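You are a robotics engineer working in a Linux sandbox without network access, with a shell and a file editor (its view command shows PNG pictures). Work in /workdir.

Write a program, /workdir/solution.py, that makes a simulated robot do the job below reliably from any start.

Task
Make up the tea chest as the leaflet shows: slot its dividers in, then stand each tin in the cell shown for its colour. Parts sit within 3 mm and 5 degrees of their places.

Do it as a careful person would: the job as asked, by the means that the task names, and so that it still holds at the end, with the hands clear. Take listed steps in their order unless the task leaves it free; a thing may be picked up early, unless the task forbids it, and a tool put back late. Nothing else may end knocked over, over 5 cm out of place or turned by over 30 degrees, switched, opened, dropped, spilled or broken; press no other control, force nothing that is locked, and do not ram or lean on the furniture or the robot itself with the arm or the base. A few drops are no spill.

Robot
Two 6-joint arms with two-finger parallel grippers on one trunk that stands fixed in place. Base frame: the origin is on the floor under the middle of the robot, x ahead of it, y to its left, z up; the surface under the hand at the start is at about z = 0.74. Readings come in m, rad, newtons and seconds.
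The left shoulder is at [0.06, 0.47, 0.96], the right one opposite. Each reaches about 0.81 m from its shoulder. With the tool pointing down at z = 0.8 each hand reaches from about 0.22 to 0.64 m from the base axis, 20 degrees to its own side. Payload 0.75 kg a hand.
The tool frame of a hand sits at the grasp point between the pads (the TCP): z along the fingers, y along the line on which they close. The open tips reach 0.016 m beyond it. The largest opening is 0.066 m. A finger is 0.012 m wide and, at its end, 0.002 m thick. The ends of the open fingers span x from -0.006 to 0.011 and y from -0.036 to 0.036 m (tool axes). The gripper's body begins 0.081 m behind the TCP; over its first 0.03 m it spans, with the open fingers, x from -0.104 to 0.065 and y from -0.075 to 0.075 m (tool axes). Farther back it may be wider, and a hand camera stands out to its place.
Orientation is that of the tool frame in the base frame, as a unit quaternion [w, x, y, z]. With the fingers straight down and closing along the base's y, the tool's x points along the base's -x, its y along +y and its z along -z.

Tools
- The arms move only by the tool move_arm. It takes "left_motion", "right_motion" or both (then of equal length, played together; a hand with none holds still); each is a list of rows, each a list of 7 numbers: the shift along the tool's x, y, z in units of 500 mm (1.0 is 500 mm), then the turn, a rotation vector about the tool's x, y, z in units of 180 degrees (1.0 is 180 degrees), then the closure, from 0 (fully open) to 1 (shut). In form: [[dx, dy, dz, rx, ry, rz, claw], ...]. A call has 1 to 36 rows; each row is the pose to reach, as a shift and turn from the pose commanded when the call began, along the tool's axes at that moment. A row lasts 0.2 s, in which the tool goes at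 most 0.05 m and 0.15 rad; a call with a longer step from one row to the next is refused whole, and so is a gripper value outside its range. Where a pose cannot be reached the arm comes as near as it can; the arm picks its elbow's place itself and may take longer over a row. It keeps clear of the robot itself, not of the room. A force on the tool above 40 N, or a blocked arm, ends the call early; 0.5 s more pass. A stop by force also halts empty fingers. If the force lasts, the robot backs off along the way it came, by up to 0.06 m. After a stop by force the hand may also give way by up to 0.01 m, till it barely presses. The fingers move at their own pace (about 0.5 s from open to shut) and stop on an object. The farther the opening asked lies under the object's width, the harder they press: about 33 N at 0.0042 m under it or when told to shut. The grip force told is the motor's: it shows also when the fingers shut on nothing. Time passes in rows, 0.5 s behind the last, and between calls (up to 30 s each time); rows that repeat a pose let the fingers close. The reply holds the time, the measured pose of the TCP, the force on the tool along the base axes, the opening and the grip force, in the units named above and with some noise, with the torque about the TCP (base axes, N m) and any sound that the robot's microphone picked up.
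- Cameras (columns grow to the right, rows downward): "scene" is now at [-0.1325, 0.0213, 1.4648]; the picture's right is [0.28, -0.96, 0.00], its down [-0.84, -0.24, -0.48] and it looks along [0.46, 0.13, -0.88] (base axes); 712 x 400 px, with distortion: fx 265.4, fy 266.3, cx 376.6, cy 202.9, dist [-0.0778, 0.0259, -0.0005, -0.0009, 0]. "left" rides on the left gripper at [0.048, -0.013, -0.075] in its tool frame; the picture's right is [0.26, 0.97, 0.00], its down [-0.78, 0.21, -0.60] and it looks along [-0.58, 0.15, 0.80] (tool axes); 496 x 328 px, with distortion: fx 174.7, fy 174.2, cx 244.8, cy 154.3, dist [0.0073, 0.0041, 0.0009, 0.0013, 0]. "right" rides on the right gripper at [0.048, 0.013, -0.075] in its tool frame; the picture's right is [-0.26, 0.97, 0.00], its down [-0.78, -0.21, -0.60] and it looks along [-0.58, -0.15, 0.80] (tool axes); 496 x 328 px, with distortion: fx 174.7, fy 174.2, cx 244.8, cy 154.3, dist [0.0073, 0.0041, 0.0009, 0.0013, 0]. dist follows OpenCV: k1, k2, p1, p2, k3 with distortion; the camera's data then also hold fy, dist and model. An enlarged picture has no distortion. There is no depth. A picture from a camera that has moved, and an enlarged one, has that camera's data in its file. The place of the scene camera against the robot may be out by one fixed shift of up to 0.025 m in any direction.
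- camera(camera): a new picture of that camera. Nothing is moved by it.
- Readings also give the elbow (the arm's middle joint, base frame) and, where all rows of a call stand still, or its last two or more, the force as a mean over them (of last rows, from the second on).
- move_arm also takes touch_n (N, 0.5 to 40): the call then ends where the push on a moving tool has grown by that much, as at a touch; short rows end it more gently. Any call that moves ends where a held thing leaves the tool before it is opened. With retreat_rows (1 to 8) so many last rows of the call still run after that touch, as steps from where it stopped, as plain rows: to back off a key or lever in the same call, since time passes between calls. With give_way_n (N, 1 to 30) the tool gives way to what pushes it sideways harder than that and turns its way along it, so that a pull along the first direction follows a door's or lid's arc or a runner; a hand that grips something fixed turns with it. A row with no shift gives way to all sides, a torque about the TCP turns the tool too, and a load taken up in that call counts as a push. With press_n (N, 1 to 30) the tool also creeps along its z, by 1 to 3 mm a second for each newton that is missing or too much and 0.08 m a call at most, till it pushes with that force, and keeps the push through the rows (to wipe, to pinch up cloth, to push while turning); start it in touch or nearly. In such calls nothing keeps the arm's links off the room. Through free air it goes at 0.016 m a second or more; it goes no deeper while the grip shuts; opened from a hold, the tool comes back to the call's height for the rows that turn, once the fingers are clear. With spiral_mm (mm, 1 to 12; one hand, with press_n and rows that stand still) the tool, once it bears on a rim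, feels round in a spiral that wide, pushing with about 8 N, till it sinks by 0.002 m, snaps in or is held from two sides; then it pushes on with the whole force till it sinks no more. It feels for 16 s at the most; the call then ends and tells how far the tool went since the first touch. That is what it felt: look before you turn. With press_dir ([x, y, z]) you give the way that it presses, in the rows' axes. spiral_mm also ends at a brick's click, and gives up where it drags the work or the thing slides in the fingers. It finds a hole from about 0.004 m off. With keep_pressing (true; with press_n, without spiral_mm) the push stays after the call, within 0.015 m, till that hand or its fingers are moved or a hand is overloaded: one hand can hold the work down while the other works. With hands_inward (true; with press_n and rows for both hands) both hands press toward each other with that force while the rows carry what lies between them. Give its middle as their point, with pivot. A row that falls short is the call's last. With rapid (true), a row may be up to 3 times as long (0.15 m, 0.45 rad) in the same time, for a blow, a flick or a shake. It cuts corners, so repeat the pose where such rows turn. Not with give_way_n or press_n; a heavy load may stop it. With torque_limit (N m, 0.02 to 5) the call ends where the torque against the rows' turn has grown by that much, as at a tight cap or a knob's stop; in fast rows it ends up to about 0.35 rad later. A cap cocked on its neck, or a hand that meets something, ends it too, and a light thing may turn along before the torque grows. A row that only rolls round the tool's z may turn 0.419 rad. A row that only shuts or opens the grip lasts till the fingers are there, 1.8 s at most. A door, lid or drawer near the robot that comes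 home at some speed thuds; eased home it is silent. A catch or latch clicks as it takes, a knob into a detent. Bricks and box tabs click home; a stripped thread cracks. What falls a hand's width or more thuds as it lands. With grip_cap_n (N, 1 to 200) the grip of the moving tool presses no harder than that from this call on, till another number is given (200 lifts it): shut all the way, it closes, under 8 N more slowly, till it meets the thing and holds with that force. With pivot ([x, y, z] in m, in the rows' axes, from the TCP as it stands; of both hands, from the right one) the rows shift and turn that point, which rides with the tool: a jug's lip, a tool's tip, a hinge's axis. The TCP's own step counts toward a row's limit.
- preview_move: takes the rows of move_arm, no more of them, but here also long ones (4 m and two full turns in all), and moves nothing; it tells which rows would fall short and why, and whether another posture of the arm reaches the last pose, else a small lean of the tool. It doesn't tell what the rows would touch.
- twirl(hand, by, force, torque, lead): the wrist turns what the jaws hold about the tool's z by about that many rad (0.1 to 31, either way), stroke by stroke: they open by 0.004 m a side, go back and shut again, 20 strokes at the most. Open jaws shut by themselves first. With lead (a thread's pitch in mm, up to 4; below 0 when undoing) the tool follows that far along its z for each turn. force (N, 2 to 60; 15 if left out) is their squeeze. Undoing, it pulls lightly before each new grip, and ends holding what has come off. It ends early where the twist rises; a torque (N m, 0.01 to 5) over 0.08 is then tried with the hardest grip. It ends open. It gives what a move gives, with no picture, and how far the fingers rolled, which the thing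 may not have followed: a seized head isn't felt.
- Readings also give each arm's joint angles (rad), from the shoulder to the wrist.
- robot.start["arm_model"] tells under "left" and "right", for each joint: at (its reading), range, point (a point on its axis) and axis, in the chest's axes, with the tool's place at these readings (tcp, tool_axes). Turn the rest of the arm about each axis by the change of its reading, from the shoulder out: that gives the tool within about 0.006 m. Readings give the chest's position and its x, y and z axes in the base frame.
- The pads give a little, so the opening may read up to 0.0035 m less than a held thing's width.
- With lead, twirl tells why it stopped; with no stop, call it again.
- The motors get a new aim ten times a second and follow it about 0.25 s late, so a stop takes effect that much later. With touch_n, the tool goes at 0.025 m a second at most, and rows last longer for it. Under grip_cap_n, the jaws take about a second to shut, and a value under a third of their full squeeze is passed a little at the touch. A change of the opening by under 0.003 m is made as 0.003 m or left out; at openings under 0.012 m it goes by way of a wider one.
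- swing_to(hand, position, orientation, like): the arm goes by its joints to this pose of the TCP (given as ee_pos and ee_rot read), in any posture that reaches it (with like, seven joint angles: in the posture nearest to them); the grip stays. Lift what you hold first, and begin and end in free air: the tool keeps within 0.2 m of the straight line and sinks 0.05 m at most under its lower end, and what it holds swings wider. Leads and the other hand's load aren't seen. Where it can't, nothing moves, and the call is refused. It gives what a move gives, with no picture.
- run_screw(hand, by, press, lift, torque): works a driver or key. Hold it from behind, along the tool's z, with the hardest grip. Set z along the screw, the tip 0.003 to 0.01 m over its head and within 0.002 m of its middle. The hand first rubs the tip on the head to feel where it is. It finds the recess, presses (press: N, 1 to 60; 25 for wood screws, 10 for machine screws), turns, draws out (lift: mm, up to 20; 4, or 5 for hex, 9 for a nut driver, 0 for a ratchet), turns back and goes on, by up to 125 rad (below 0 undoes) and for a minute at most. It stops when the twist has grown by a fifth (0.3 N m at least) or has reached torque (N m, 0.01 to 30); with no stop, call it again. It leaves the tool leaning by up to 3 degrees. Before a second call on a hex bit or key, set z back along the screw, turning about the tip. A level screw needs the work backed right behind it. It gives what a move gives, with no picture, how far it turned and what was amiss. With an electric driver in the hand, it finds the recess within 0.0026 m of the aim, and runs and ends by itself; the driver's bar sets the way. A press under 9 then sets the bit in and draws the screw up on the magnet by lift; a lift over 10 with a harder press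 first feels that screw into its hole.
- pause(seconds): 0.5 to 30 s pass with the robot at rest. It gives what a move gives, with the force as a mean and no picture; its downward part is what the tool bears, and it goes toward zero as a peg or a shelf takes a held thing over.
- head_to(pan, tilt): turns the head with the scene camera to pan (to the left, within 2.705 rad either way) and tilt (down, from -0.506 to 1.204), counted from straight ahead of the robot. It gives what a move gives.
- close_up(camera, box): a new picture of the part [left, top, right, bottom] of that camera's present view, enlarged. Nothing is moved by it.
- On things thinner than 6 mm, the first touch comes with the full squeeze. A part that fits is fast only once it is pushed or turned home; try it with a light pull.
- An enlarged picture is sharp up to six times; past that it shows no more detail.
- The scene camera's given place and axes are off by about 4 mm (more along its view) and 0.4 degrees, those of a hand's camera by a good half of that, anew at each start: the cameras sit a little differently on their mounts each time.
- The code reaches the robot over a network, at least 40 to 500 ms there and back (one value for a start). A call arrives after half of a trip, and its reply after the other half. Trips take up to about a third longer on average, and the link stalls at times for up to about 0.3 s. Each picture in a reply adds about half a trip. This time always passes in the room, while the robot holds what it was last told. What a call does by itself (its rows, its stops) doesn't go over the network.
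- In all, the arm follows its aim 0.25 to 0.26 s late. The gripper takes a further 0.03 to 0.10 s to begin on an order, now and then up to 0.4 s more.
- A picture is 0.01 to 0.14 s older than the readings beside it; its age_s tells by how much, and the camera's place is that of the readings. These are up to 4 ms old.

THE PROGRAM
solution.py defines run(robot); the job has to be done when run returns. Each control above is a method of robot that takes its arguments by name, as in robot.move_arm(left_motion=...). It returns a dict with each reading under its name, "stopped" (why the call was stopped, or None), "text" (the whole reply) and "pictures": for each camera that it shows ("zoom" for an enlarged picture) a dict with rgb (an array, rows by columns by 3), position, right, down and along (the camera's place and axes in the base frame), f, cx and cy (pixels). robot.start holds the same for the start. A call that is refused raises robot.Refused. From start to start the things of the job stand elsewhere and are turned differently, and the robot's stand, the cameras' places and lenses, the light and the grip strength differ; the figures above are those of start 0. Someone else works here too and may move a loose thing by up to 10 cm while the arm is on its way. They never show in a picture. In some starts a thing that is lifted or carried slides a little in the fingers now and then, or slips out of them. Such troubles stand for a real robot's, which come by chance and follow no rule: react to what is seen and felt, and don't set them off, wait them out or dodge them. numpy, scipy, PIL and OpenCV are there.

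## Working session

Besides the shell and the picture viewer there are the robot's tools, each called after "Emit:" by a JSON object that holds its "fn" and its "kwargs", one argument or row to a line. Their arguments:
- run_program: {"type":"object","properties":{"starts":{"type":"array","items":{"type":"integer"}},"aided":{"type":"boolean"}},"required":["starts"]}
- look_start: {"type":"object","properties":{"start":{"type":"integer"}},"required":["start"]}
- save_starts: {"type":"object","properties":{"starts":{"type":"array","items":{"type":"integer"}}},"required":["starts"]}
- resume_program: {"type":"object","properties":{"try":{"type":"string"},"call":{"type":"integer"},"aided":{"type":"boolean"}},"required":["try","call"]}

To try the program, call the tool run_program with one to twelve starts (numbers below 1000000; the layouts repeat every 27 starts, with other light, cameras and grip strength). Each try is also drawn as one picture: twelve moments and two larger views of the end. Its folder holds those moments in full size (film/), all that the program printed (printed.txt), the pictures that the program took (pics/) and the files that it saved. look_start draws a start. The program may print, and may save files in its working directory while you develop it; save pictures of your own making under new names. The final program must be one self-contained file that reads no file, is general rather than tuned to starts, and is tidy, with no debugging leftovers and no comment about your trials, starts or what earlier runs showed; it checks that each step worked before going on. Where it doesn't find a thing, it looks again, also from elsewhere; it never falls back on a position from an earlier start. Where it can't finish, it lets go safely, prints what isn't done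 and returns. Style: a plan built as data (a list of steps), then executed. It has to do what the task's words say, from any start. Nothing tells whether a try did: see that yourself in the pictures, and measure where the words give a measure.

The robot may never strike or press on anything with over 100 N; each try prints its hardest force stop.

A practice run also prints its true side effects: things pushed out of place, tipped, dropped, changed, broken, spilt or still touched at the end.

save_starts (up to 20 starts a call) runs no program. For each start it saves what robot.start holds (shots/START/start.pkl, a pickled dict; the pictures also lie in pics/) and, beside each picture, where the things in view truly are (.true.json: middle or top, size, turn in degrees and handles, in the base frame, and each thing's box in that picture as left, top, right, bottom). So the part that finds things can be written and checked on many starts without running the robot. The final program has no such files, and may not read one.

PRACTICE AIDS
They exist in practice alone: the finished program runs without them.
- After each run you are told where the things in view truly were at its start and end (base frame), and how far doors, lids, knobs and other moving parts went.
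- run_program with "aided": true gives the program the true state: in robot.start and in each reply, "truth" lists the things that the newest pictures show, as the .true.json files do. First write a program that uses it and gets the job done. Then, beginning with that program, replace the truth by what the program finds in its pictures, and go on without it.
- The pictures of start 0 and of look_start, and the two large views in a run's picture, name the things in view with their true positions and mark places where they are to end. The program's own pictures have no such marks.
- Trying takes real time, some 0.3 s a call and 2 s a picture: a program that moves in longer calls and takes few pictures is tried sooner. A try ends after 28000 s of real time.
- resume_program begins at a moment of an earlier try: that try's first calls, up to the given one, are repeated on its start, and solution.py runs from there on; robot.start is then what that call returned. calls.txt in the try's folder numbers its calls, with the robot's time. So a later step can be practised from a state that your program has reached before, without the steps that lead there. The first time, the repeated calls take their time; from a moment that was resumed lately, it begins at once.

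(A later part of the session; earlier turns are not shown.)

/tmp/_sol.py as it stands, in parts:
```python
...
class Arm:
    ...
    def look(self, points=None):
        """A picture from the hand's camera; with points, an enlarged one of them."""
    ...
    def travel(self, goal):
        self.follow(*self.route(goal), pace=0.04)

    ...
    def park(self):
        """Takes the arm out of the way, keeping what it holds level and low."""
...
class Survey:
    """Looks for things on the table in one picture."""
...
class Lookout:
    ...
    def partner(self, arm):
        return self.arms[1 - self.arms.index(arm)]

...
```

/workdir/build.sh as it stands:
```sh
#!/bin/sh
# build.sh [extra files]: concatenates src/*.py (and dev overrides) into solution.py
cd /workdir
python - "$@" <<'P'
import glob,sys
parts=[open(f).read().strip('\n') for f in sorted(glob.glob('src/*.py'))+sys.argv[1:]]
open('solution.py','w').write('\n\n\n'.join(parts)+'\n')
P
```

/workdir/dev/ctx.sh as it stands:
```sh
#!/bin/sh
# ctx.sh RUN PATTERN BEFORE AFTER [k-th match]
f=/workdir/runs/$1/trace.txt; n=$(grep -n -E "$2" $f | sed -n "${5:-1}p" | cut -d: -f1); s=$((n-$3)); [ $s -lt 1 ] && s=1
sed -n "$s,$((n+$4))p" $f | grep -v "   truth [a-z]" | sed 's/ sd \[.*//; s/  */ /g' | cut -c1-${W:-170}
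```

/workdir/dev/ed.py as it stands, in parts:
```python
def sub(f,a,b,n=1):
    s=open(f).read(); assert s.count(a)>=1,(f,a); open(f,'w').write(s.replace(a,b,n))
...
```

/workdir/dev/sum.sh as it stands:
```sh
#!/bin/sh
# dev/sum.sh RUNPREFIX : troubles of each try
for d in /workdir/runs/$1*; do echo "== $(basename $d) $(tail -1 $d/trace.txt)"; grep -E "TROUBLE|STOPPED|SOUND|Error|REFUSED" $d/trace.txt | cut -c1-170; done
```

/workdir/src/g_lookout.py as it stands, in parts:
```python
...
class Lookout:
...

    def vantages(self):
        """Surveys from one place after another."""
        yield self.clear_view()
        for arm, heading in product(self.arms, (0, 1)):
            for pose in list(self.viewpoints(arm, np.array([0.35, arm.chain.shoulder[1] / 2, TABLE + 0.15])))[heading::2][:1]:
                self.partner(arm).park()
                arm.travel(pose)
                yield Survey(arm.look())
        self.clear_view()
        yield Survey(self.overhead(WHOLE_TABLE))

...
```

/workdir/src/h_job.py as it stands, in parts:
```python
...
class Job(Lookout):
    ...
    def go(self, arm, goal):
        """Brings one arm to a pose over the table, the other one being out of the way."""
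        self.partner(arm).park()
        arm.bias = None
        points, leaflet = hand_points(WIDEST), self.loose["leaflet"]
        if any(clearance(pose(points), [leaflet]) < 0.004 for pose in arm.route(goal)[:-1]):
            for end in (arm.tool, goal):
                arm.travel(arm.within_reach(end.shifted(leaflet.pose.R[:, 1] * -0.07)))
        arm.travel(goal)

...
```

View /tmp/m.png

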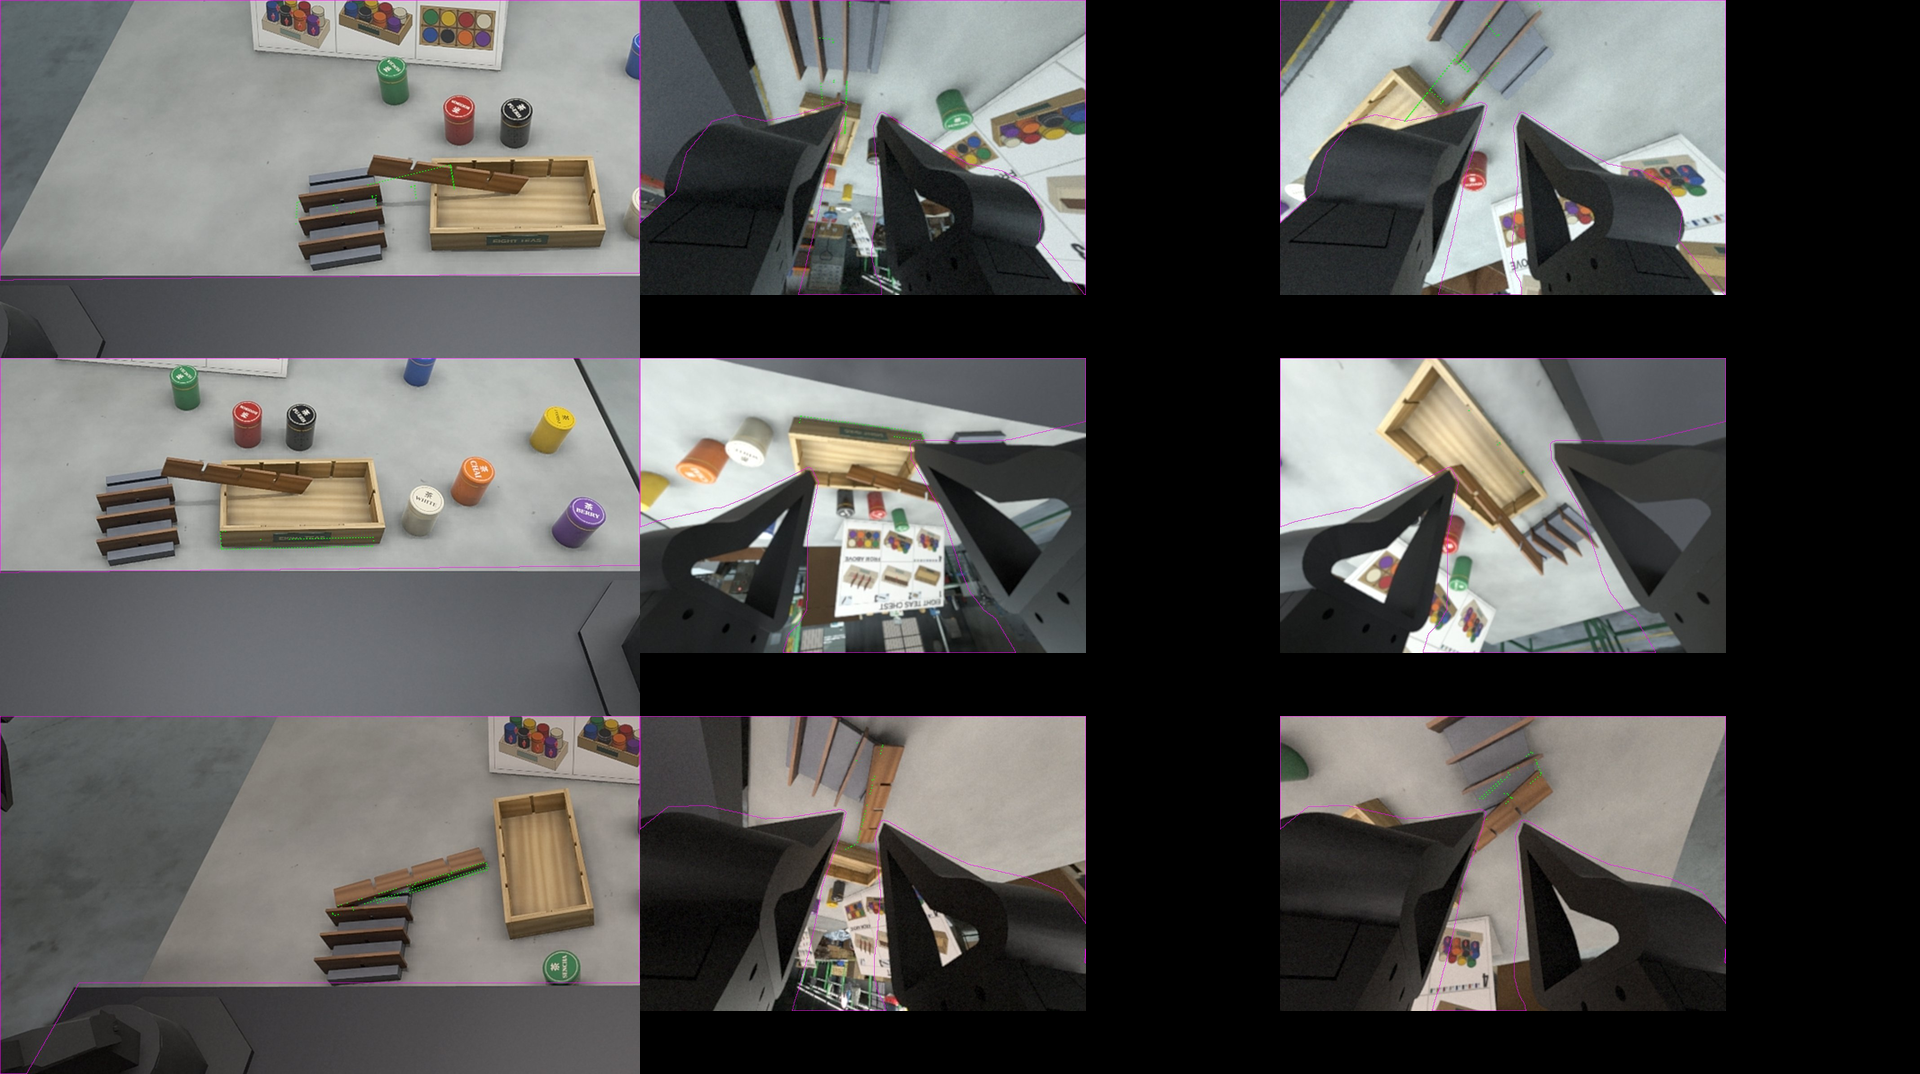

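```bash
cd /workdir && cat dev/ed.py && python - <<'P'
import sys; sys.path.insert(0,'dev')
from ed import *
sub(G,'''                self.partner(arm).park()
                arm.travel(pose)
                yield Survey(arm.look())''','''                yield Survey(self.look_from(arm, pose))''')
sub(G,'''                self.partner(arm).park()
                arm.travel(pose)
                views.append(arm.look())''','''                views.append(self.look_from(arm, pose))''')
sub(G,'''    def vantages(self):''','''    def look_from(self, arm, pose):
        self.partner(arm).park()
        arm.claw = 1.0 if arm.held else 0.0
        arm.travel(pose)
        return arm.look()

    def vantages(self):''')
P
./build.sh dev/trace.py && python -c "import solution"
```

```text
def sub(f,a,b,n=1):
    s=open(f).read(); assert s.count(a)>=1,(f,a); open(f,'w').write(s.replace(a,b,n))
def cut(f,a,b,new):
    s=open(f).read(); i=s.index(a); j=s.index(b,i) if b else len(s); open(f,'w').write(s[:i]+new+s[j:])
A,B,C,D,E,P,G,H,I=['/workdir/src/'+n+'.py' for n in 'a_head b_shapes c_vision d_arm e_survey f_plan g_lookout h_job i_steps'.split()]
```

Emit:
{"fn": "run_program", "kwargs": {
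  "starts": [16,28,30,34,38,31,27,29,36,39,35,32],
  "aided": true
}}

```text
start 16: the program ran to its end; ended at 1072 s after 644 calls; force stops 0; side effects: none; picture: runs/029_start16/film.png
truly, at the start (base frame, m): bamboo tea chest middle [0.347, 0.047, 0.763], turned -92.0 degrees; long divider middle [0.498, 0.326, 0.766], turned -102.0 degrees; short divider middle [0.393, 0.348, 0.766], turned -102.0 degrees; short divider middle [0.428, 0.341, 0.766], turned -102.0 degrees; short divider middle [0.463, 0.333, 0.766], turned -102.0 degrees; green tea tin middle [0.501, -0.143, 0.773], turned 152.0 degrees; yellow tea tin middle [0.276, -0.193, 0.773], turned 22.0 degrees; red tea tin middle [0.678, -0.239, 0.773], turned -7.0 degrees; cream tea tin middle [0.407, -0.165, 0.773], turned -55.0 degrees; blue tea tin middle [0.563, -0.013, 0.773], turned -4.0 degrees; black tea tin middle [0.49, 0.12, 0.773], turned -107.0 degrees; orange tea tin middle [0.524, -0.396, 0.773], turned 66.0 degrees; purple tea tin middle [0.354, -0.328, 0.773], turned -140.0 degrees; divider stand middle [0.446, 0.337, 0.749], turned -102.0 degrees
truly, at the end (base frame, m): bamboo tea chest middle [0.347, 0.051, 0.763], turned -92.0 degrees; long divider middle [0.348, 0.051, 0.767], turned -92.0 degrees; short divider middle [0.346, -0.002, 0.767], turned -1.0 degrees; short divider middle [0.348, 0.05, 0.767], turned -2.0 degrees; short divider middle [0.349, 0.104, 0.767], turned -2.0 degrees; green tea tin middle [0.377, 0.129, 0.78], turned 87.0 degrees; yellow tea tin middle [0.375, 0.077, 0.78], turned 5.0 degrees; red tea tin middle [0.373, 0.025, 0.78], turned 36.0 degrees; cream tea tin middle [0.371, -0.029, 0.78], turned -42.0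 degrees; blue tea tin middle [0.324, 0.131, 0.78], turned -6.0 degrees; black tea tin middle [0.322, 0.077, 0.78], turned -109.0 degrees; orange tea tin middle [0.321, 0.026, 0.78], turned 98.0 degrees; purple tea tin middle [0.32, -0.027, 0.78], turned -128.0 degrees; black roller middle [0.31, -0.81, 0.752], turned -90.0 degrees; divider stand middle [0.444, 0.337, 0.749], turned -102.0 degrees

start 28: the program ran to its end; ended at 1006 s after 582 calls; force stops 0; side effects: none; picture: runs/029_start28/film.png
truly, at the start (base frame, m): bamboo tea chest middle [0.333, -0.002, 0.763], turned 111.0 degrees; long divider middle [0.465, 0.246, 0.766], turned -61.0 degrees; short divider middle [0.371, 0.193, 0.766], turned -61.0 degrees; short divider middle [0.402, 0.211, 0.766], turned -61.0 degrees; short divider middle [0.434, 0.228, 0.766], turned -61.0 degrees; green tea tin middle [0.35, -0.295, 0.773], turned -134.0 degrees; yellow tea tin middle [0.274, -0.168, 0.773], turned 76.0 degrees; red tea tin middle [0.452, -0.414, 0.773], turned 5.0 degrees; cream tea tin middle [0.557, -0.165, 0.773], turned -2.0 degrees; blue tea tin middle [0.476, 0.014, 0.773], turned 158.0 degrees; black tea tin middle [0.258, -0.408, 0.773], turned 33.0 degrees; orange tea tin middle [0.477, -0.175, 0.773], turned 17.0 degrees; purple tea tin middle [0.547, -0.361, 0.773], turned 143.0 degrees; divider stand middle [0.418, 0.22, 0.749], turned -61.0 degrees; leaflet middle [0.73, -0.116, 0.873], turned -90.0 degrees
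truly, at the end (base frame, m): bamboo tea chest middle [0.334, 0.001, 0.763], turned 88.0 degrees; long divider middle [0.334, 0.001, 0.767], turned -92.0 degrees; short divider middle [0.335, 0.053, 0.767], turned -2.0 degrees; short divider middle [0.333, 0.0, 0.767], turned -2.0 degrees; short divider middle [0.332, -0.052, 0.767], turned -2.0 degrees; green tea tin middle [0.306, -0.078, 0.78], turned -121.0 degrees; yellow tea tin middle [0.307, -0.025, 0.78], turned 44.0 degrees; red tea tin middle [0.309, 0.028, 0.78], turned 32.0 degrees; cream tea tin middle [0.31, 0.08, 0.78], turned 11.0 degrees; blue tea tin middle [0.359, -0.08, 0.78], turned 172.0 degrees; black tea tin middle [0.36, -0.026, 0.78], turned 1.0 degrees; orange tea tin middle [0.361, 0.027, 0.78], turned 31.0 degrees; purple tea tin middle [0.363, 0.08, 0.78], turned -174.0 degrees

start 30: the program ran to its end; ended at 1050 s after 636 calls; force stops 0; side effects: none; picture: runs/029_start30/film.png
truly, at the start (base frame, m): bamboo tea chest middle [0.338, 0.09, 0.763], turned 80.0 degrees; long divider middle [0.505, 0.428, 0.766], turned -86.0 degrees; short divider middle [0.398, 0.419, 0.766], turned -86.0 degrees; short divider middle [0.434, 0.422, 0.766], turned -86.0 degrees; short divider middle [0.469, 0.425, 0.766], turned -86.0 degrees; green tea tin middle [0.481, 0.103, 0.773], turned -115.0 degrees; yellow tea tin middle [0.403, -0.371, 0.773], turned 23.0 degrees; red tea tin middle [0.511, -0.108, 0.773], turned -9.0 degrees; cream tea tin middle [0.319, -0.157, 0.773], turned 112.0 degrees; blue tea tin middle [0.504, 0.02, 0.773], turned 94.0 degrees; black tea tin middle [0.427, -0.152, 0.773], turned 51.0 degrees; orange tea tin middle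 [0.287, -0.347, 0.773], turned -151.0 degrees; purple tea tin middle [0.549, -0.183, 0.773], turned 12.0 degrees; divider stand middle [0.452, 0.424, 0.749], turned -86.0 degrees; leaflet middle [0.726, 0.159, 0.873], turned -89.0 degrees
truly, at the end (base frame, m): bamboo tea chest middle [0.339, 0.09, 0.763], turned 81.0 degrees; long divider middle [0.338, 0.09, 0.767], turned -100.0 degrees; short divider middle [0.347, 0.142, 0.767], turned -9.0 degrees; short divider middle [0.338, 0.089, 0.767], turned -9.0 degrees; short divider middle [0.329, 0.037, 0.767], turned -9.0 degrees; green tea tin middle [0.3, 0.016, 0.78], turned -126.0 degrees; yellow tea tin middle [0.307, 0.068, 0.78], turned 27.0 degrees; red tea tin middle [0.316, 0.12, 0.78], turned 26.0 degrees; cream tea tin middle [0.326, 0.172, 0.78], turned 12.0 degrees; blue tea tin middle [0.352, 0.007, 0.78], turned 84.0 degrees; black tea tin middle [0.358, 0.058, 0.78], turned 72.0 degrees; orange tea tin middle [0.369, 0.112, 0.78], turned 123.0 degrees; purple tea tin middle [0.379, 0.164, 0.78], turned -73.0 degrees; black roller middle [0.31, -0.76, 0.752], turned -90.0 degrees; divider stand middle [0.451, 0.423, 0.749], turned -86.0 degrees; rusty roller middle [0.41, -0.77, 0.752], turned -90.0 degrees

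start 34: the program ran to its end; ended at 1213 s after 680 calls; force stops 0; side effects: none; picture: runs/029_start34/film.png
truly, at the start (base frame, m): bamboo tea chest middle [0.444, 0.002, 0.763], turned 96.0 degrees; long divider middle [0.489, 0.286, 0.766], turned -94.0 degrees; short divider middle [0.381, 0.292, 0.766], turned -94.0 degrees; short divider middle [0.417, 0.29, 0.766], turned -94.0 degrees; short divider middle [0.453, 0.288, 0.766], turned -94.0 degrees; green tea tin middle [0.491, -0.473, 0.773], turned -96.0 degrees; yellow tea tin middle [0.424, -0.228, 0.773], turned -92.0 degrees; red tea tin middle [0.308, -0.2, 0.773], turned 70.0 degrees; cream tea tin middle [0.346, -0.367, 0.773], turned 57.0 degrees; blue tea tin middle [0.303, 0.086, 0.773], turned 70.0 degrees; black tea tin middle [0.578, -0.005, 0.773], turned -39.0 degrees; orange tea tin middle [0.511, -0.227, 0.773], turned -26.0 degrees; purple tea tin middle [0.526, -0.323, 0.773], turned -34.0 degrees; divider stand middle [0.435, 0.289, 0.749], turned -94.0 degrees; leaflet middle [0.746, 0.107, 0.873], turned -91.0 degrees
truly, at the end (base frame, m): bamboo tea chest middle [0.415, 0.021, 0.763], turned 81.0 degrees; long divider middle [0.415, 0.02, 0.767], turned -99.0 degrees; short divider middle [0.422, 0.073, 0.767], turned -9.0 degrees; short divider middle [0.414, 0.02, 0.767], turned -9.0 degrees; short divider middle [0.406, -0.031, 0.767], turned -9.0 degrees; green tea tin middle [0.375, -0.055, 0.78], turned -61.0 degrees; yellow tea tin middle [0.383, -0.001, 0.78], turned -86.0 degrees; red tea tin middle [0.391, 0.05, 0.78], turned 62.0 degrees; cream tea tin middle [0.402, 0.103, 0.78], turned 152.0 degrees; blue tea tin middle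 [0.427, -0.063, 0.78], turned 46.0 degrees; black tea tin middle [0.437, -0.009, 0.78], turned -64.0 degrees; orange tea tin middle [0.443, 0.041, 0.78], turned -4.0 degrees; purple tea tin middle [0.453, 0.096, 0.78], turned 77.0 degrees

start 38: the program ran to its end; ended at 1087 s after 583 calls; force stops 0; side effects: none; picture: runs/029_start38/film.png
truly, at the start (base frame, m): bamboo tea chest middle [0.427, -0.034, 0.763], turned -84.0 degrees; long divider middle [0.564, 0.344, 0.766], turned -57.0 degrees; short divider middle [0.473, 0.285, 0.766], turned -57.0 degrees; short divider middle [0.504, 0.305, 0.766], turned -57.0 degrees; short divider middle [0.534, 0.324, 0.766], turned -57.0 degrees; green tea tin middle [0.601, -0.185, 0.773], turned -18.0 degrees; yellow tea tin middle [0.603, -0.059, 0.773], turned -71.0 degrees; red tea tin middle [0.562, -0.282, 0.773], turned -140.0 degrees; cream tea tin middle [0.308, -0.303, 0.773], turned 125.0 degrees; blue tea tin middle [0.573, 0.09, 0.773], turned 53.0 degrees; black tea tin middle [0.429, -0.293, 0.773], turned 32.0 degrees; orange tea tin middle [0.357, -0.198, 0.773], turned -81.0 degrees; purple tea tin middle [0.399, -0.462, 0.773], turned 116.0 degrees; leaflet middle [0.777, -0.048, 0.873], turned -91.0 degrees
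truly, at the end (base frame, m): bamboo tea chest middle [0.399, -0.003, 0.763], turned -109.0 degrees; long divider middle [0.4, -0.003, 0.767], turned -109.0 degrees; short divider middle [0.383, -0.053, 0.767], turned -19.0 degrees; short divider middle [0.4, -0.003, 0.767], turned -19.0 degrees; short divider middle [0.417, 0.047, 0.767], turned -19.0 degrees; green tea tin middle [0.451, 0.063, 0.78], turned 6.0 degrees; yellow tea tin middle [0.434, 0.014, 0.78], turned -46.0 degrees; red tea tin middle [0.418, -0.036, 0.78], turned -100.0 degrees; cream tea tin middle [0.399, -0.087, 0.78], turned 136.0 degrees; blue tea tin middle [0.4, 0.082, 0.78], turned 40.0 degrees; black tea tin middle [0.384, 0.03, 0.78], turned 27.0 degrees; orange tea tin middle [0.368, -0.02, 0.78], turned -101.0 degrees; purple tea tin middle [0.35, -0.069, 0.78], turned 141.0 degrees

start 31: the program ran to its end; ended at 1096 s after 641 calls; force stops 0; side effects: none; picture: runs/029_start31/film.png
truly, at the start (base frame, m): bamboo tea chest middle [0.37, 0.0, 0.763], turned 0.0 degrees; long divider middle [0.386, 0.327, 0.766], turned -90.0 degrees; short divider middle [0.278, 0.327, 0.766], turned -90.0 degrees; short divider middle [0.314, 0.327, 0.766], turned -90.0 degrees; short divider middle [0.35, 0.327, 0.766], turned -90.0 degrees; green tea tin middle [0.359, 0.123, 0.773], turned 51.0 degrees; yellow tea tin middle [0.628, -0.209, 0.773], turned -147.0 degrees; red tea tin middle [0.564, 0.033, 0.773], turned -38.0 degrees; cream tea tin middle [0.301, -0.184, 0.773], turned 30.0 degrees; blue tea tin middle [0.625, -0.11, 0.773], turned 95.0 degrees; black tea tin middle [0.455, 0.173, 0.773], turned -114.0 degrees; orange tea tin middle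 [0.455, -0.154, 0.773], turned 20.0 degrees; purple tea tin middle [0.232, -0.361, 0.773], turned -43.0 degrees; divider stand middle [0.332, 0.327, 0.749], turned -90.0 degrees
truly, at the end (base frame, m): bamboo tea chest middle [0.366, 0.004, 0.763], turned -1.0 degrees; long divider middle [0.367, 0.005, 0.767], turned -1.0 degrees; short divider middle [0.42, 0.005, 0.767], turned -91.0 degrees; short divider middle [0.367, 0.005, 0.767], turned -91.0 degrees; short divider middle [0.313, 0.006, 0.767], turned -90.0 degrees; green tea tin middle [0.287, 0.033, 0.78], turned 51.0 degrees; yellow tea tin middle [0.339, 0.031, 0.78], turned -132.0 degrees; red tea tin middle [0.393, 0.032, 0.78], turned -54.0 degrees; cream tea tin middle [0.446, 0.029, 0.78], turned 13.0 degrees; blue tea tin middle [0.286, -0.02, 0.78], turned 109.0 degrees; black tea tin middle [0.338, -0.022, 0.78], turned -129.0 degrees; orange tea tin middle [0.392, -0.023, 0.78], turned 19.0 degrees; purple tea tin middle [0.447, -0.021, 0.78], turned -147.0 degrees; divider stand middle [0.331, 0.327, 0.749], turned -90.0 degrees; black roller middle [0.26, -0.81, 0.752], turned -90.0 degrees; rusty roller middle [0.36, -0.82, 0.752], turned -90.0 degrees

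start 27: the program ran to its end; ended at 1056 s after 670 calls; force stops 0; side effects: none; picture: runs/029_start27/film.png
truly, at the start (base frame, m): bamboo tea chest middle [0.495, -0.028, 0.763], turned -151.0 degrees; long divider middle [0.41, 0.225, 0.766], turned -80.0 degrees; short divider middle [0.304, 0.207, 0.766], turned -80.0 degrees; short divider middle [0.339, 0.213, 0.766], turned -80.0 degrees; short divider middle [0.375, 0.219, 0.766], turned -80.0 degrees; green tea tin middle [0.436, -0.351, 0.773], turned -174.0 degrees; yellow tea tin middle [0.519, -0.306, 0.773], turned -1.0 degrees; red tea tin middle [0.312, -0.043, 0.773], turned 151.0 degrees; cream tea tin middle [0.603, -0.284, 0.773], turned -53.0 degrees; blue tea tin middle [0.278, -0.222, 0.773], turned -49.0 degrees; black tea tin middle [0.371, -0.192, 0.773], turned 81.0 degrees; orange tea tin middle [0.38, -0.269, 0.773], turned -56.0 degrees; purple tea tin middle [0.276, -0.309, 0.773], turned -129.0 degrees; divider stand middle [0.357, 0.216, 0.749], turned -80.0 degrees
truly, at the end (base frame, m): bamboo tea chest middle [0.452, 0.031, 0.763], turned -162.0 degrees; long divider middle [0.452, 0.03, 0.767], turned 18.0 degrees; short divider middle [0.401, 0.014, 0.767], turned -72.0 degrees; short divider middle [0.451, 0.03, 0.767], turned -72.0 degrees; short divider middle [0.503, 0.047, 0.767], turned -72.0 degrees; green tea tin middle [0.536, 0.031, 0.78], turned -96.0 degrees; yellow tea tin middle [0.484, 0.014, 0.78], turned 32.0 degrees; red tea tin middle [0.434, -0.002, 0.78], turned 169.0 degrees; cream tea tin middle [0.385, -0.018, 0.78], turned -5.0 degrees; blue tea tin middle [0.519, 0.08, 0.78], turned 43.0 degrees; black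 tea tin middle [0.469, 0.065, 0.78], turned 174.0 degrees; orange tea tin middle [0.418, 0.047, 0.78], turned -53.0 degrees; purple tea tin middle [0.368, 0.031, 0.78], turned -111.0 degrees

start 29: the program ran to its end; ended at 1224 s after 768 calls; force stops 0; side effects: none; picture: runs/029_start29/film.png
truly, at the start (base frame, m): bamboo tea chest middle [0.457, 0.156, 0.763], turned -89.0 degrees; long divider middle [0.555, 0.416, 0.766], turned -95.0 degrees; short divider middle [0.447, 0.425, 0.766], turned -95.0 degrees; short divider middle [0.483, 0.422, 0.766], turned -95.0 degrees; short divider middle [0.519, 0.419, 0.766], turned -95.0 degrees; green tea tin middle [0.614, 0.093, 0.773], turned 137.0 degrees; yellow tea tin middle [0.468, -0.102, 0.773], turned -39.0 degrees; red tea tin middle [0.304, -0.343, 0.773], turned 166.0 degrees; cream tea tin middle [0.524, -0.012, 0.773], turned -176.0 degrees; blue tea tin middle [0.6, 0.21, 0.773], turned 63.0 degrees; black tea tin middle [0.336, -0.073, 0.773], turned -80.0 degrees; orange tea tin middle [0.573, -0.169, 0.773], turned -25.0 degrees; purple tea tin middle [0.38, -0.158, 0.773], turned 89.0 degrees; divider stand middle [0.501, 0.421, 0.749], turned -95.0 degrees
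truly, at the end (base frame, m): bamboo tea chest middle [0.464, 0.16, 0.763], turned -92.0 degrees; long divider middle [0.465, 0.16, 0.767], turned -92.0 degrees; short divider middle [0.463, 0.107, 0.767], turned -2.0 degrees; short divider middle [0.465, 0.159, 0.767], turned -2.0 degrees; short divider middle [0.466, 0.213, 0.767], turned -2.0 degrees; green tea tin middle [0.494, 0.238, 0.78], turned 105.0 degrees; yellow tea tin middle [0.492, 0.185, 0.78], turned 51.0 degrees; red tea tin middle [0.491, 0.132, 0.78], turned -104.0 degrees; cream tea tin middle [0.488, 0.08, 0.78], turned -147.0 degrees; blue tea tin middle [0.441, 0.239, 0.78], turned 47.0 degrees; black tea tin middle [0.44, 0.187, 0.78], turned -65.0 degrees; orange tea tin middle [0.439, 0.134, 0.78], turned 78.0 degrees; purple tea tin middle [0.436, 0.082, 0.78], turned 164.0 degrees; black roller middle [0.31, -0.76, 0.752], turned -90.0 degrees; rusty roller middle [0.41, -0.77, 0.752], turned -90.0 degrees; divider stand middle [0.5, 0.421, 0.749], turned -95.0 degrees
Could not stand the cream tin in its cell: the chest is not where it was expected.

start 36: the program ran to its end; ended at 1220 s after 665 calls; force stops 0; side effects: none; picture: runs/029_start36/film.png
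truly, at the start (base frame, m): bamboo tea chest middle [0.311, 0.138, 0.763], turned -68.0 degrees; long divider middle [0.327, 0.405, 0.766], turned -66.0 degrees; short divider middle [0.229, 0.36, 0.766], turned -66.0 degrees; short divider middle [0.262, 0.375, 0.766], turned -66.0 degrees; short divider middle [0.294, 0.39, 0.766], turned -66.0 degrees; green tea tin middle [0.461, -0.334, 0.773], turned -53.0 degrees; yellow tea tin middle [0.519, -0.179, 0.773], turned 177.0 degrees; red tea tin middle [0.414, -0.06, 0.773], turned 70.0 degrees; cream tea tin middle [0.269, -0.067, 0.773], turned 18.0 degrees; blue tea tin middle [0.588, -0.088, 0.773], turned -136.0 degrees; black tea tin middle [0.222, -0.23, 0.773], turned -98.0 degrees; orange tea tin middle [0.278, -0.162, 0.773], turned 5.0 degrees; purple tea tin middle [0.388, -0.163, 0.773], turned 144.0 degrees; divider stand middle [0.278, 0.383, 0.749], turned -66.0 degrees; leaflet middle [0.696, 0.198, 0.873], turned -107.0 degrees
truly, at the end (base frame, m): bamboo tea chest middle [0.311, 0.138, 0.763], turned -69.0 degrees; long divider middle [0.311, 0.138, 0.767], turned -69.0 degrees; short divider middle [0.33, 0.088, 0.767], turned 21.0 degrees; short divider middle [0.311, 0.139, 0.767], turned 21.0 degrees; short divider middle [0.292, 0.189, 0.767], turned 21.0 degrees; green tea tin middle [0.308, 0.223, 0.78], turned -77.0 degrees; yellow tea tin middle [0.327, 0.172, 0.78], turned 121.0 degrees; red tea tin middle [0.346, 0.123, 0.78], turned 75.0 degrees; cream tea tin middle [0.365, 0.075, 0.78], turned 43.0 degrees; blue tea tin middle [0.259, 0.204, 0.78], turned -57.0 degrees; black tea tin middle [0.277, 0.154, 0.78], turned 176.0 degrees; orange tea tin middle [0.296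, 0.103, 0.78], turned 10.0 degrees; purple tea tin middle [0.314, 0.055, 0.78], turned 163.0 degrees; divider stand middle [0.277, 0.382, 0.749], turned -65.0 degrees; black roller middle [0.26, -0.76, 0.752], turned -90.0 degrees; rusty roller middle [0.36, -0.77, 0.752], turned -90.0 degrees

start 39: the program ran to its end; ended at 1164 s after 649 calls; force stops 0; side effects: none; picture: runs/029_start39/film.png
truly, at the start (base frame, m): bamboo tea chest middle [0.469, 0.108, 0.763], turned 63.0 degrees; long divider middle [0.518, 0.365, 0.766], turned -92.0 degrees; short divider middle [0.41, 0.368, 0.766], turned -92.0 degrees; short divider middle [0.446, 0.367, 0.766], turned -92.0 degrees; short divider middle [0.482, 0.366, 0.766], turned -92.0 degrees; green tea tin middle [0.362, -0.114, 0.773], turned 86.0 degrees; yellow tea tin middle [0.451, -0.103, 0.773], turned 1.0 degrees; red tea tin middle [0.316, 0.028, 0.773], turned 177.0 degrees; cream tea tin middle [0.232, -0.079, 0.773], turned 132.0 degrees; blue tea tin middle [0.305, -0.212, 0.773], turned 127.0 degrees; black tea tin middle [0.247, 0.195, 0.773], turned -87.0 degrees; orange tea tin middle [0.526, -0.133, 0.773], turned 0.0 degrees; purple tea tin middle [0.406, -0.264, 0.773], turned 94.0 degrees; divider stand middle [0.464, 0.366, 0.749], turned -92.0 degrees
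truly, at the end (base frame, m): bamboo tea chest middle [0.472, 0.107, 0.763], turned 64.0 degrees; long divider middle [0.471, 0.107, 0.767], turned -116.0 degrees; short divider middle [0.494, 0.155, 0.767], turned -26.0 degrees; short divider middle [0.471, 0.107, 0.767], turned -26.0 degrees; short divider middle [0.448, 0.06, 0.767], turned -25.0 degrees; green tea tin middle [0.412, 0.047, 0.78], turned 76.0 degrees; yellow tea tin middle [0.436, 0.096, 0.78], turned 33.0 degrees; red tea tin middle [0.459, 0.144, 0.78], turned 166.0 degrees; cream tea tin middle [0.481, 0.191, 0.78], turned -164.0 degrees; blue tea tin middle [0.46, 0.025, 0.78], turned 103.0 degrees; black tea tin middle [0.484, 0.073, 0.78], turned -68.0 degrees; orange tea tin middle [0.507, 0.12, 0.78], turned 50.0 degrees; purple tea tin middle [0.529, 0.168, 0.78], turned 144.0 degrees; black roller middle [0.26, -0.76, 0.752], turned -90.0 degrees; rusty roller middle [0.36, -0.77, 0.752], turned -90.0 degrees; divider stand middle [0.464, 0.366, 0.749], turned -92.0 degrees

start 35: the program ran to its end; ended at 1027 s after 605 calls; force stops 0; side effects: none; picture: runs/029_start35/film.png
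truly, at the start (base frame, m): bamboo tea chest middle [0.335, 0.028, 0.763], turned 50.0 degrees; long divider middle [0.48, 0.28, 0.766], turned -101.0 degrees; short divider middle [0.374, 0.3, 0.766], turned -101.0 degrees; short divider middle [0.409, 0.293, 0.766], turned -101.0 degrees; short divider middle [0.444, 0.287, 0.766], turned -101.0 degrees; green tea tin middle [0.536, -0.109, 0.773], turned 111.0 degrees; yellow tea tin middle [0.225, -0.329, 0.773], turned -145.0 degrees; red tea tin middle [0.563, -0.274, 0.773], turned 175.0 degrees; cream tea tin middle [0.355, -0.282, 0.773], turned -61.0 degrees; blue tea tin middle [0.55, 0.092, 0.773], turned 116.0 degrees; black tea tin middle [0.523, -0.436, 0.773], turned -145.0 degrees; orange tea tin middle [0.309, -0.166, 0.773], turned 127.0 degrees; purple tea tin middle [0.453, -0.356, 0.773], turned -15.0 degrees; divider stand middle [0.427, 0.29, 0.749], turned -101.0 degrees; leaflet middle [0.736, 0.015, 0.873], turned -89.0 degrees
truly, at the end (base frame, m): bamboo tea chest middle [0.336, 0.027, 0.763], turned 51.0 degrees; long divider middle [0.336, 0.027, 0.767], turned -129.0 degrees; short divider middle [0.368, 0.069, 0.767], turned -39.0 degrees; short divider middle [0.335, 0.027, 0.767], turned -39.0 degrees; short divider middle [0.302, -0.013, 0.767], turned -39.0 degrees; green tea tin middle [0.264, -0.018, 0.78], turned 161.0 degrees; yellow tea tin middle [0.297, 0.024, 0.78], turned -139.0 degrees; red tea tin middle [0.33, 0.065, 0.78], turned -104.0 degrees; cream tea tin middle [0.366, 0.106, 0.78], turned -36.0 degrees; blue tea tin middle [0.306, -0.05, 0.78], turned 77.0 degrees; black tea tin middle [0.339, -0.008, 0.78], turned -79.0 degrees; orange tea tin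 middle [0.372, 0.031, 0.78], turned 133.0 degrees; purple tea tin middle [0.406, 0.074, 0.78], turned -8.0 degrees; black roller middle [0.26, -0.86, 0.752], turned -90.0 degrees

start 32: the program ran to its end; ended at 1107 s after 694 calls; force stops 0; side effects: none; picture: runs/029_start32/film.png
truly, at the start (base frame, m): bamboo tea chest middle [0.409, 0.089, 0.763], turned 11.0 degrees; long divider middle [0.349, 0.32, 0.766], turned -85.0 degrees; short divider middle [0.241, 0.311, 0.766], turned -85.0 degrees; short divider middle [0.277, 0.314, 0.766], turned -85.0 degrees; short divider middle [0.313, 0.317, 0.766], turned -85.0 degrees; green tea tin middle [0.215, 0.048, 0.773], turned 3.0 degrees; yellow tea tin middle [0.496, -0.151, 0.773], turned 73.0 degrees; red tea tin middle [0.25, -0.177, 0.773], turned 21.0 degrees; cream tea tin middle [0.349, -0.079, 0.773], turned 60.0 degrees; blue tea tin middle [0.349, -0.268, 0.773], turned 37.0 degrees; black tea tin middle [0.483, -0.077, 0.773], turned 71.0 degrees; orange tea tin middle [0.327, -0.45, 0.773], turned -59.0 degrees; purple tea tin middle [0.473, -0.325, 0.773], turned 8.0 degrees; divider stand middle [0.295, 0.315, 0.749], turned -85.0 degrees; leaflet middle [0.679, -0.028, 0.873], turned -97.0 degrees
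truly, at the end (base frame, m): bamboo tea chest middle [0.41, 0.088, 0.763], turned 11.0 degrees; long divider middle [0.41, 0.088, 0.767], turned 11.0 degrees; short divider middle [0.462, 0.099, 0.767], turned -79.0 degrees; short divider middle [0.41, 0.089, 0.767], turned -79.0 degrees; short divider middle [0.358, 0.079, 0.767], turned -79.0 degrees; green tea tin middle [0.328, 0.099, 0.78], turned -45.0 degrees; yellow tea tin middle [0.38, 0.109, 0.78], turned 38.0 degrees; red tea tin middle [0.431, 0.12, 0.78], turned 91.0 degrees; cream tea tin middle [0.485, 0.129, 0.78], turned 70.0 degrees; blue tea tin middle [0.336, 0.049, 0.78], turned 46.0 degrees; black tea tin middle [0.389, 0.057, 0.78], turned 66.0 degrees; orange tea tin middle [0.44, 0.067, 0.78], turned 42.0 degrees; purple tea tin middle [0.492, 0.077, 0.78], turned 121.0 degrees; divider stand middle [0.297, 0.316, 0.749], turned -85.0 degrees
```

```bash
cd /workdir; dev/sum.sh 029 | head -90; python dev/final.py 029; python dev/precise.py 029 | tail -16
```

```text
== 029_start16 [644 1071s] END real 1073
[396 673s] TROUBLE the purple tin is not where it was expected
[593 994s] TROUBLE the blue tin is not seated
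== 029_start27 [670 1055s] END real 1092
[627 994s] TROUBLE the purple tin is not where it was expected
== 029_start28 [582 1004s] END real 973
== 029_start29 [768 1222s] END real 1223
[286 486s] TROUBLE the chest is not where it was expected
[294 496s] TROUBLE the chest is not where it was expected
[302 507s] TROUBLE the chest is not where it was expected
[310 518s] TROUBLE the chest is not where it was expected
[318 528s] TROUBLE the chest is not where it was expected
[721 1158s] TROUBLE the cream tin is not where it was expected
== 029_start30 [636 1048s] END real 1055
== 029_start31 [641 1094s] END real 1086
[413 734s] TROUBLE the red tin is not where it was expected
== 029_start32 [694 1106s] END real 1100
[585 934s] TROUBLE the green tin is not in its cell
== 029_start34 [680 1210s] END real 1168
== 029_start35 [605 1025s] END real 1019
[80 149s] TROUBLE the long divider is not where it was expected
[556 945s] TROUBLE the cream tin is not where it was expected
== 029_start36 [665 1218s] END real 1149
[258 496s] TROUBLE the cream tin is not where it was expected
== 029_start38 [583 1085s] END real 1045
[457 860s] TROUBLE the blue tin is not where it was expected
== 029_start39 [649 1162s] END real 1102
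029_start16 [0.9 0.7 1.5 0.5 0.8 1.5 1.5 2.3] z [0.78] div z [0.767] tilt 0
029_start27 [0.7 1.4 1.1 0.9 0.9 0.6 1.2 0.7] z [0.78] div z [0.767] tilt 0
029_start28 [1.3 0.6 0.7 1.4 1.4 0.6 0.6 0.5] z [0.78] div z [0.767] tilt 0
029_start29 [0.9 0.8 1.6 0.5 1.5 1.6 2.4 1.4] z [0.78] div z [0.767] tilt 0
029_start30 [0.5 1.7 1.  1.  0.8 3.5 0.3 1.4] z [0.78] div z [0.767] tilt 0
029_start31 [1.1 1.  2.  0.1 1.1 1.  0.1 3.5] z [0.78] div z [0.767] tilt 0
029_start32 [1.1 1.1 0.9 2.  2.4 0.1 1.1 1.1] z [0.78] div z [0.767] tilt 0
029_start34 [2.1 1.7 2.4 1.  2.2 0.3 3.1 0.9] z [0.78] div z [0.767] tilt 0
029_start35 [1.4 2.  2.2 0.8 1.6 2.4 1.3 2. ] z [0.78] div z [0.767] tilt 0
029_start36 [1.5 0.8 0.8 1.9 1.8 0.8 0.8 1. ] z [0.78] div z [0.767] tilt 0
029_start38 [1.2 1.4 2.7 0.9 1.2 1.6 2.7 2. ] z [0.78] div z [0.767] tilt 0
029_start39 [1.3 1.3 1.8 2.2 1.4 1.4 0.9 2. ] z [0.78] div z [0.767] tilt 0
96 mean [-0.1  0.8] rms [0.9 1.2] pct [1.2 2.3 3.5]
029_start16 bla(1.3 0.1) red(-1.2 0.0) cre(0.1 0.1) ora(-1.1 1.0) pur(-1.3 1.8) yel(-0.5 0.3) gre(-0.1 0.3) blu(0.4 0.8)
029_start27 bla(-1.0 -0.5) gre(-0.6 -0.5) yel(0.7 -0.6) blu(-0.4 0.5) red(0.7 -0.8) cre(-1.2 -0.7) ora(0.2 -0.3) pur(-0.6 -0.1)
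029_start28 bla(0.7 -0.8) ora(0.6 -0.8) yel(0.4 -1.7) red(-0.2 -1.3) pur(0.3 -1.0) blu(-0.1 -1.4) gre(0.3 -1.3) cre(-0.6 -0.9)
029_start29 bla(0.2 1.3) blu(0.4 0.6) gre(0.1 0.9) ora(-0.2 1.9) pur(-1.0 0.5) red(0.7 1.3) yel(0.6 0.1) cre(-0.5 -0.9)
029_start30 bla(-1.4 1.2) blu(0.2 -1.1) gre(0.7 -1.4) yel(0.1 0.2) red(-0.4 -0.0) cre(0.0 -1.8) ora(0.3 -0.9) pur(0.5 -1.8)
029_start31 bla(-0.9 -0.7) pur(2.0 1.2) cre(0.2 -1.2) ora(-0.2 -1.1) red(0.4 0.4) yel(-1.1 -0.5) blu(-0.2 0.5) gre(0.5 0.4)
029_start32 bla(-0.1 -1.2) pur(-1.5 -0.2) ora(-0.6 -0.5) cre(1.0 -0.7) red(0.1 0.3) blu(-0.4 0.7) gre(0.7 -1.6) yel(1.0 -0.9)
029_start34 bla(0.9 -0.1) ora(-1.7 1.3) yel(0.4 0.3) blu(-1.1 1.5) pur(0.7 -0.2) red(-1.4 0.1) gre(-1.1 -0.1) cre(-0.1 -1.8)
029_start35 bla(0.9 0.9) ora(-0.4 0.2) pur(1.1 0.6) yel(0.1 0.5) gre(-0.6 0.5) blu(0.6 -0.3) red(-0.6 0.7) cre(1.0 -1.2)
029_start36 bla(0.4 0.3) cre(-0.8 1.0) pur(-0.1 -0.5) gre(-0.3 0.0) yel(0.5 -0.0) red(0.1 0.2) blu(-0.2 1.4) ora(1.2 -0.4)
029_start38 bla(-0.1 1.3) yel(-0.4 0.3) gre(0.5 0.7) red(-0.9 1.7) ora(-0.7 2.4) blu(-0.6 -0.8) cre(-0.1 0.2) pur(-0.7 0.9)
029_start39 bla(1.1 0.0) blu(0.3 0.5) ora(0.8 -0.7) pur(0.9 0.5) gre(0.3 0.3) yel(1.9 -0.5) red(1.8 -0.6) cre(1.1 0.4)
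rms [0.78 0.91] radii [1.8  1.83 1.86 1.88 1.88 1.89 1.94 2.   2.13 2.21 2.32 2.5 ] med 1.0903070351421555
vs truth [ 0.13 -0.77] [0.49 0.54]
```

```bash
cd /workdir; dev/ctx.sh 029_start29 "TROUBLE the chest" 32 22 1
```

```text
[270 457s] scan green 0.76 [615. 105.] 0
[270 457s] scan yellow 0.77 [471. -96.] 0
[270 457s] scan purple 0.8 [ 384. -150.] 0
[270 457s] scan blue 0.75 [603. 219.] 0
[270 457s] scan red 0.78 [ 315. -339.] 0
[270 457s] scan cream 0.64 [531. -3.] 0
[270 457s] scan black 0.5 [345. -69.] 0
[270 457s] scan slate 0.61 [501. 432.] -94
[270 457s] errs {'chest': (8,), 'orange': (13,), 'green': (11,), 'yellow': (11,), 'purple': (10,), 'blue': (9,), 'red': (11,), 'cream': (11,), 'black': (9,), 'stand': (11
[270 457s] mine chest [465.49 167.87 740. ] -91.5 {'leaflet': [702, 108, 740], 'orange tin': [582, -160, 740], 'green tin': [618, 103, 740], 'yellow tin': [476, -94, 740]
[270 457s] LOCATE cream tin
[271 457s] fit167 cream v1 sc 0.77 n 209 d [-1.63 0.31 -0.27] [0.01 0.02 0. ]
[271 457s] TAKE cream tin left cost 5.9 lean 37 grip [ 6. 0. 53.5] back [0. 0. 1.]
[272 471s] l n25 free err [ 0.25 0.8 -1.36] [ 0.06 -0.23 -0.2 ] dq [-1.1 -0.8 7.2 -0.3 -8.6 -5.5] z 118.6 op 65.5
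[273 471s] fit168 cream v1 sc 0.62 n 118 d [-0.37 0.34 0.54] [ 0.01 0.04 -0. ]
[275 474s] l n5 free err [-1.22 0.2 -3.28] [ 0.39 0.44 -0.2 ] dq [ 0.4 5.8 -4.1 4.7 8.4 -6.2] z 86.2 op 65.5
[276 474s] fit169 cream v1 sc 0.56 n 160 d [-0.26 0.25 0.24] [0.06 0.04 0. ]
[276 474s] CLOSE_ON cream tin left cost 5.9 lean 37 grip [ 6. 0. 53.5] back [0. 0. 1.]
[277 476s] l n4 free err [-1.09 0.61 -3.35] [0.19 0.16 0.14] dq [ 1.3 3. 4.4 -5.2 -3. 7.3] z 68.4 op 65.5
[278 478s] l n1 free err [ 1.18 -1.82 3.2 ] [-0.4 -0.15 -0.03] dq [-0.2 -0.2 -8.3 6.1 1.6 -4. ] z 68.9 op 65.5
[279 479s] LIFT left
[280 481s] l n6 cont err [ 1.41 -0.99 2. ] [-0.21 -0.08 -0.15] dq [-1.6 2. -9.6 7.5 4. -8.8] z 91.3 op 44.1
[280 481s] CHECK_HOLD left
[282 481s] fit170 cream v2 sc 0.56 n 180 d [1.58 0.23 0.14] [ 0.11 -0.57 0.04]
[282 481s] hold: pad in part [ 8.75 -0.13 56.95] lat 0.13 roll,yaw [-0.11 -0.04] lean -37.15
[282 481s] TRUE [0.527, -0.013, 0.795] -176.0 1 mine [532.52 -4.77 795.76] rel None
[283 484s] l n7 free err [1.21 0.02 3.11] [ 0.04 -0.18 0.16] dq [-0.2 -0. -9.8 -5.7 8.1 4.7] z 168.8 op 44.1
[284 486s] l n7 free err [ 1.45 -0.24 1.77] [-0.1 -0.49 0.01] dq [-0.1 -1.2 -1.3 -6.3 -5.4 2.7] z 167.1 op 44.1
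[284 486s] LOWER left 
[284 486s] OBSERVE left 
[286 486s] fit171 chest v1 sc 0.76 n 1351 d [-0.18 0.37 -0.53] [ 0.02 -0.12 -0. ]
[286 486s] fit172 chest v1 sc 0.00 n 7 d [0. 0. 0.] [0. 0. 0.]
[286 486s] TROUBLE the chest is not where it was expected
[286 486s] RECOVER
[287 488s] l n1 cont err [ 0.56 -0.55 1.17] [-0.37 0.01 0.29] dq [-0.3 -0.7 -1.1 3.2 -2.7 3.8] z 170.0 op 44.1
[287 488s] SURVEY
[288 491s] l n11 free err [-1.37 0.11 3.58] [ 0.16 -0.25 0.05] dq [ 1.5 -13. 3.5 -20.8 4. 20.6] z 173.6 op 44.1
[289 491s] scan bamboo 0.51 [465. 168.] 90
[289 491s] fit173 chest v1 sc 0.87 n 301 d [-0.72 1.18 -0.13] [ 0.02 0.01 -1.41]
[290 491s] fit174 chest v1 sc 0.72 n 1648 d [ 0.87 -0.69 0.02] [-0.02 -0.14 -0.06]
[291 491s] scan ink 0.79 [702. 108.] -95
[291 491s] scan orange 0.71 [ 579. -162.] 0
[291 491s] scan green 0.75 [615. 105.] 0
[291 491s] scan yellow 0.77 [471. -96.] 0
[291 491s] scan purple 0.8 [ 384. -150.] 0
[291 491s] scan blue 0.73 [600. 219.] 0
[291 491s] scan red 0.78 [ 312. -339.] 0
[291 491s] scan black 0.51 [345. -66.] 0
[291 491s] scan slate 0.45 [501. 432.] -94
[291 491s] errs {'chest': (8,), 'orange': (13,), 'green': (11,), 'yellow': (11,), 'purple': (10,), 'blue': (9,), 'red': (11,), 'black': (9,), 'stand': (11,)}
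[291 491s] mine chest [465.46 167.86 740. ] -91.5 {'leaflet': [702, 108, 740], 'orange tin': [582, -160, 740], 'green tin': [618, 103, 740], 'yellow tin': [476, -94, 740]
[291 491s] PUT_IN cream tin
[292 496s] l n11 free err [-2.25 -1.59 -1.93] [-0.12 -0.14 -0.32] dq [ 4.4 0.2 8.3 5.1 -11.4 -6.3] z 163.4 op 44.1
[292 496s] LOWER left 
[292 496s] OBSERVE left 
```

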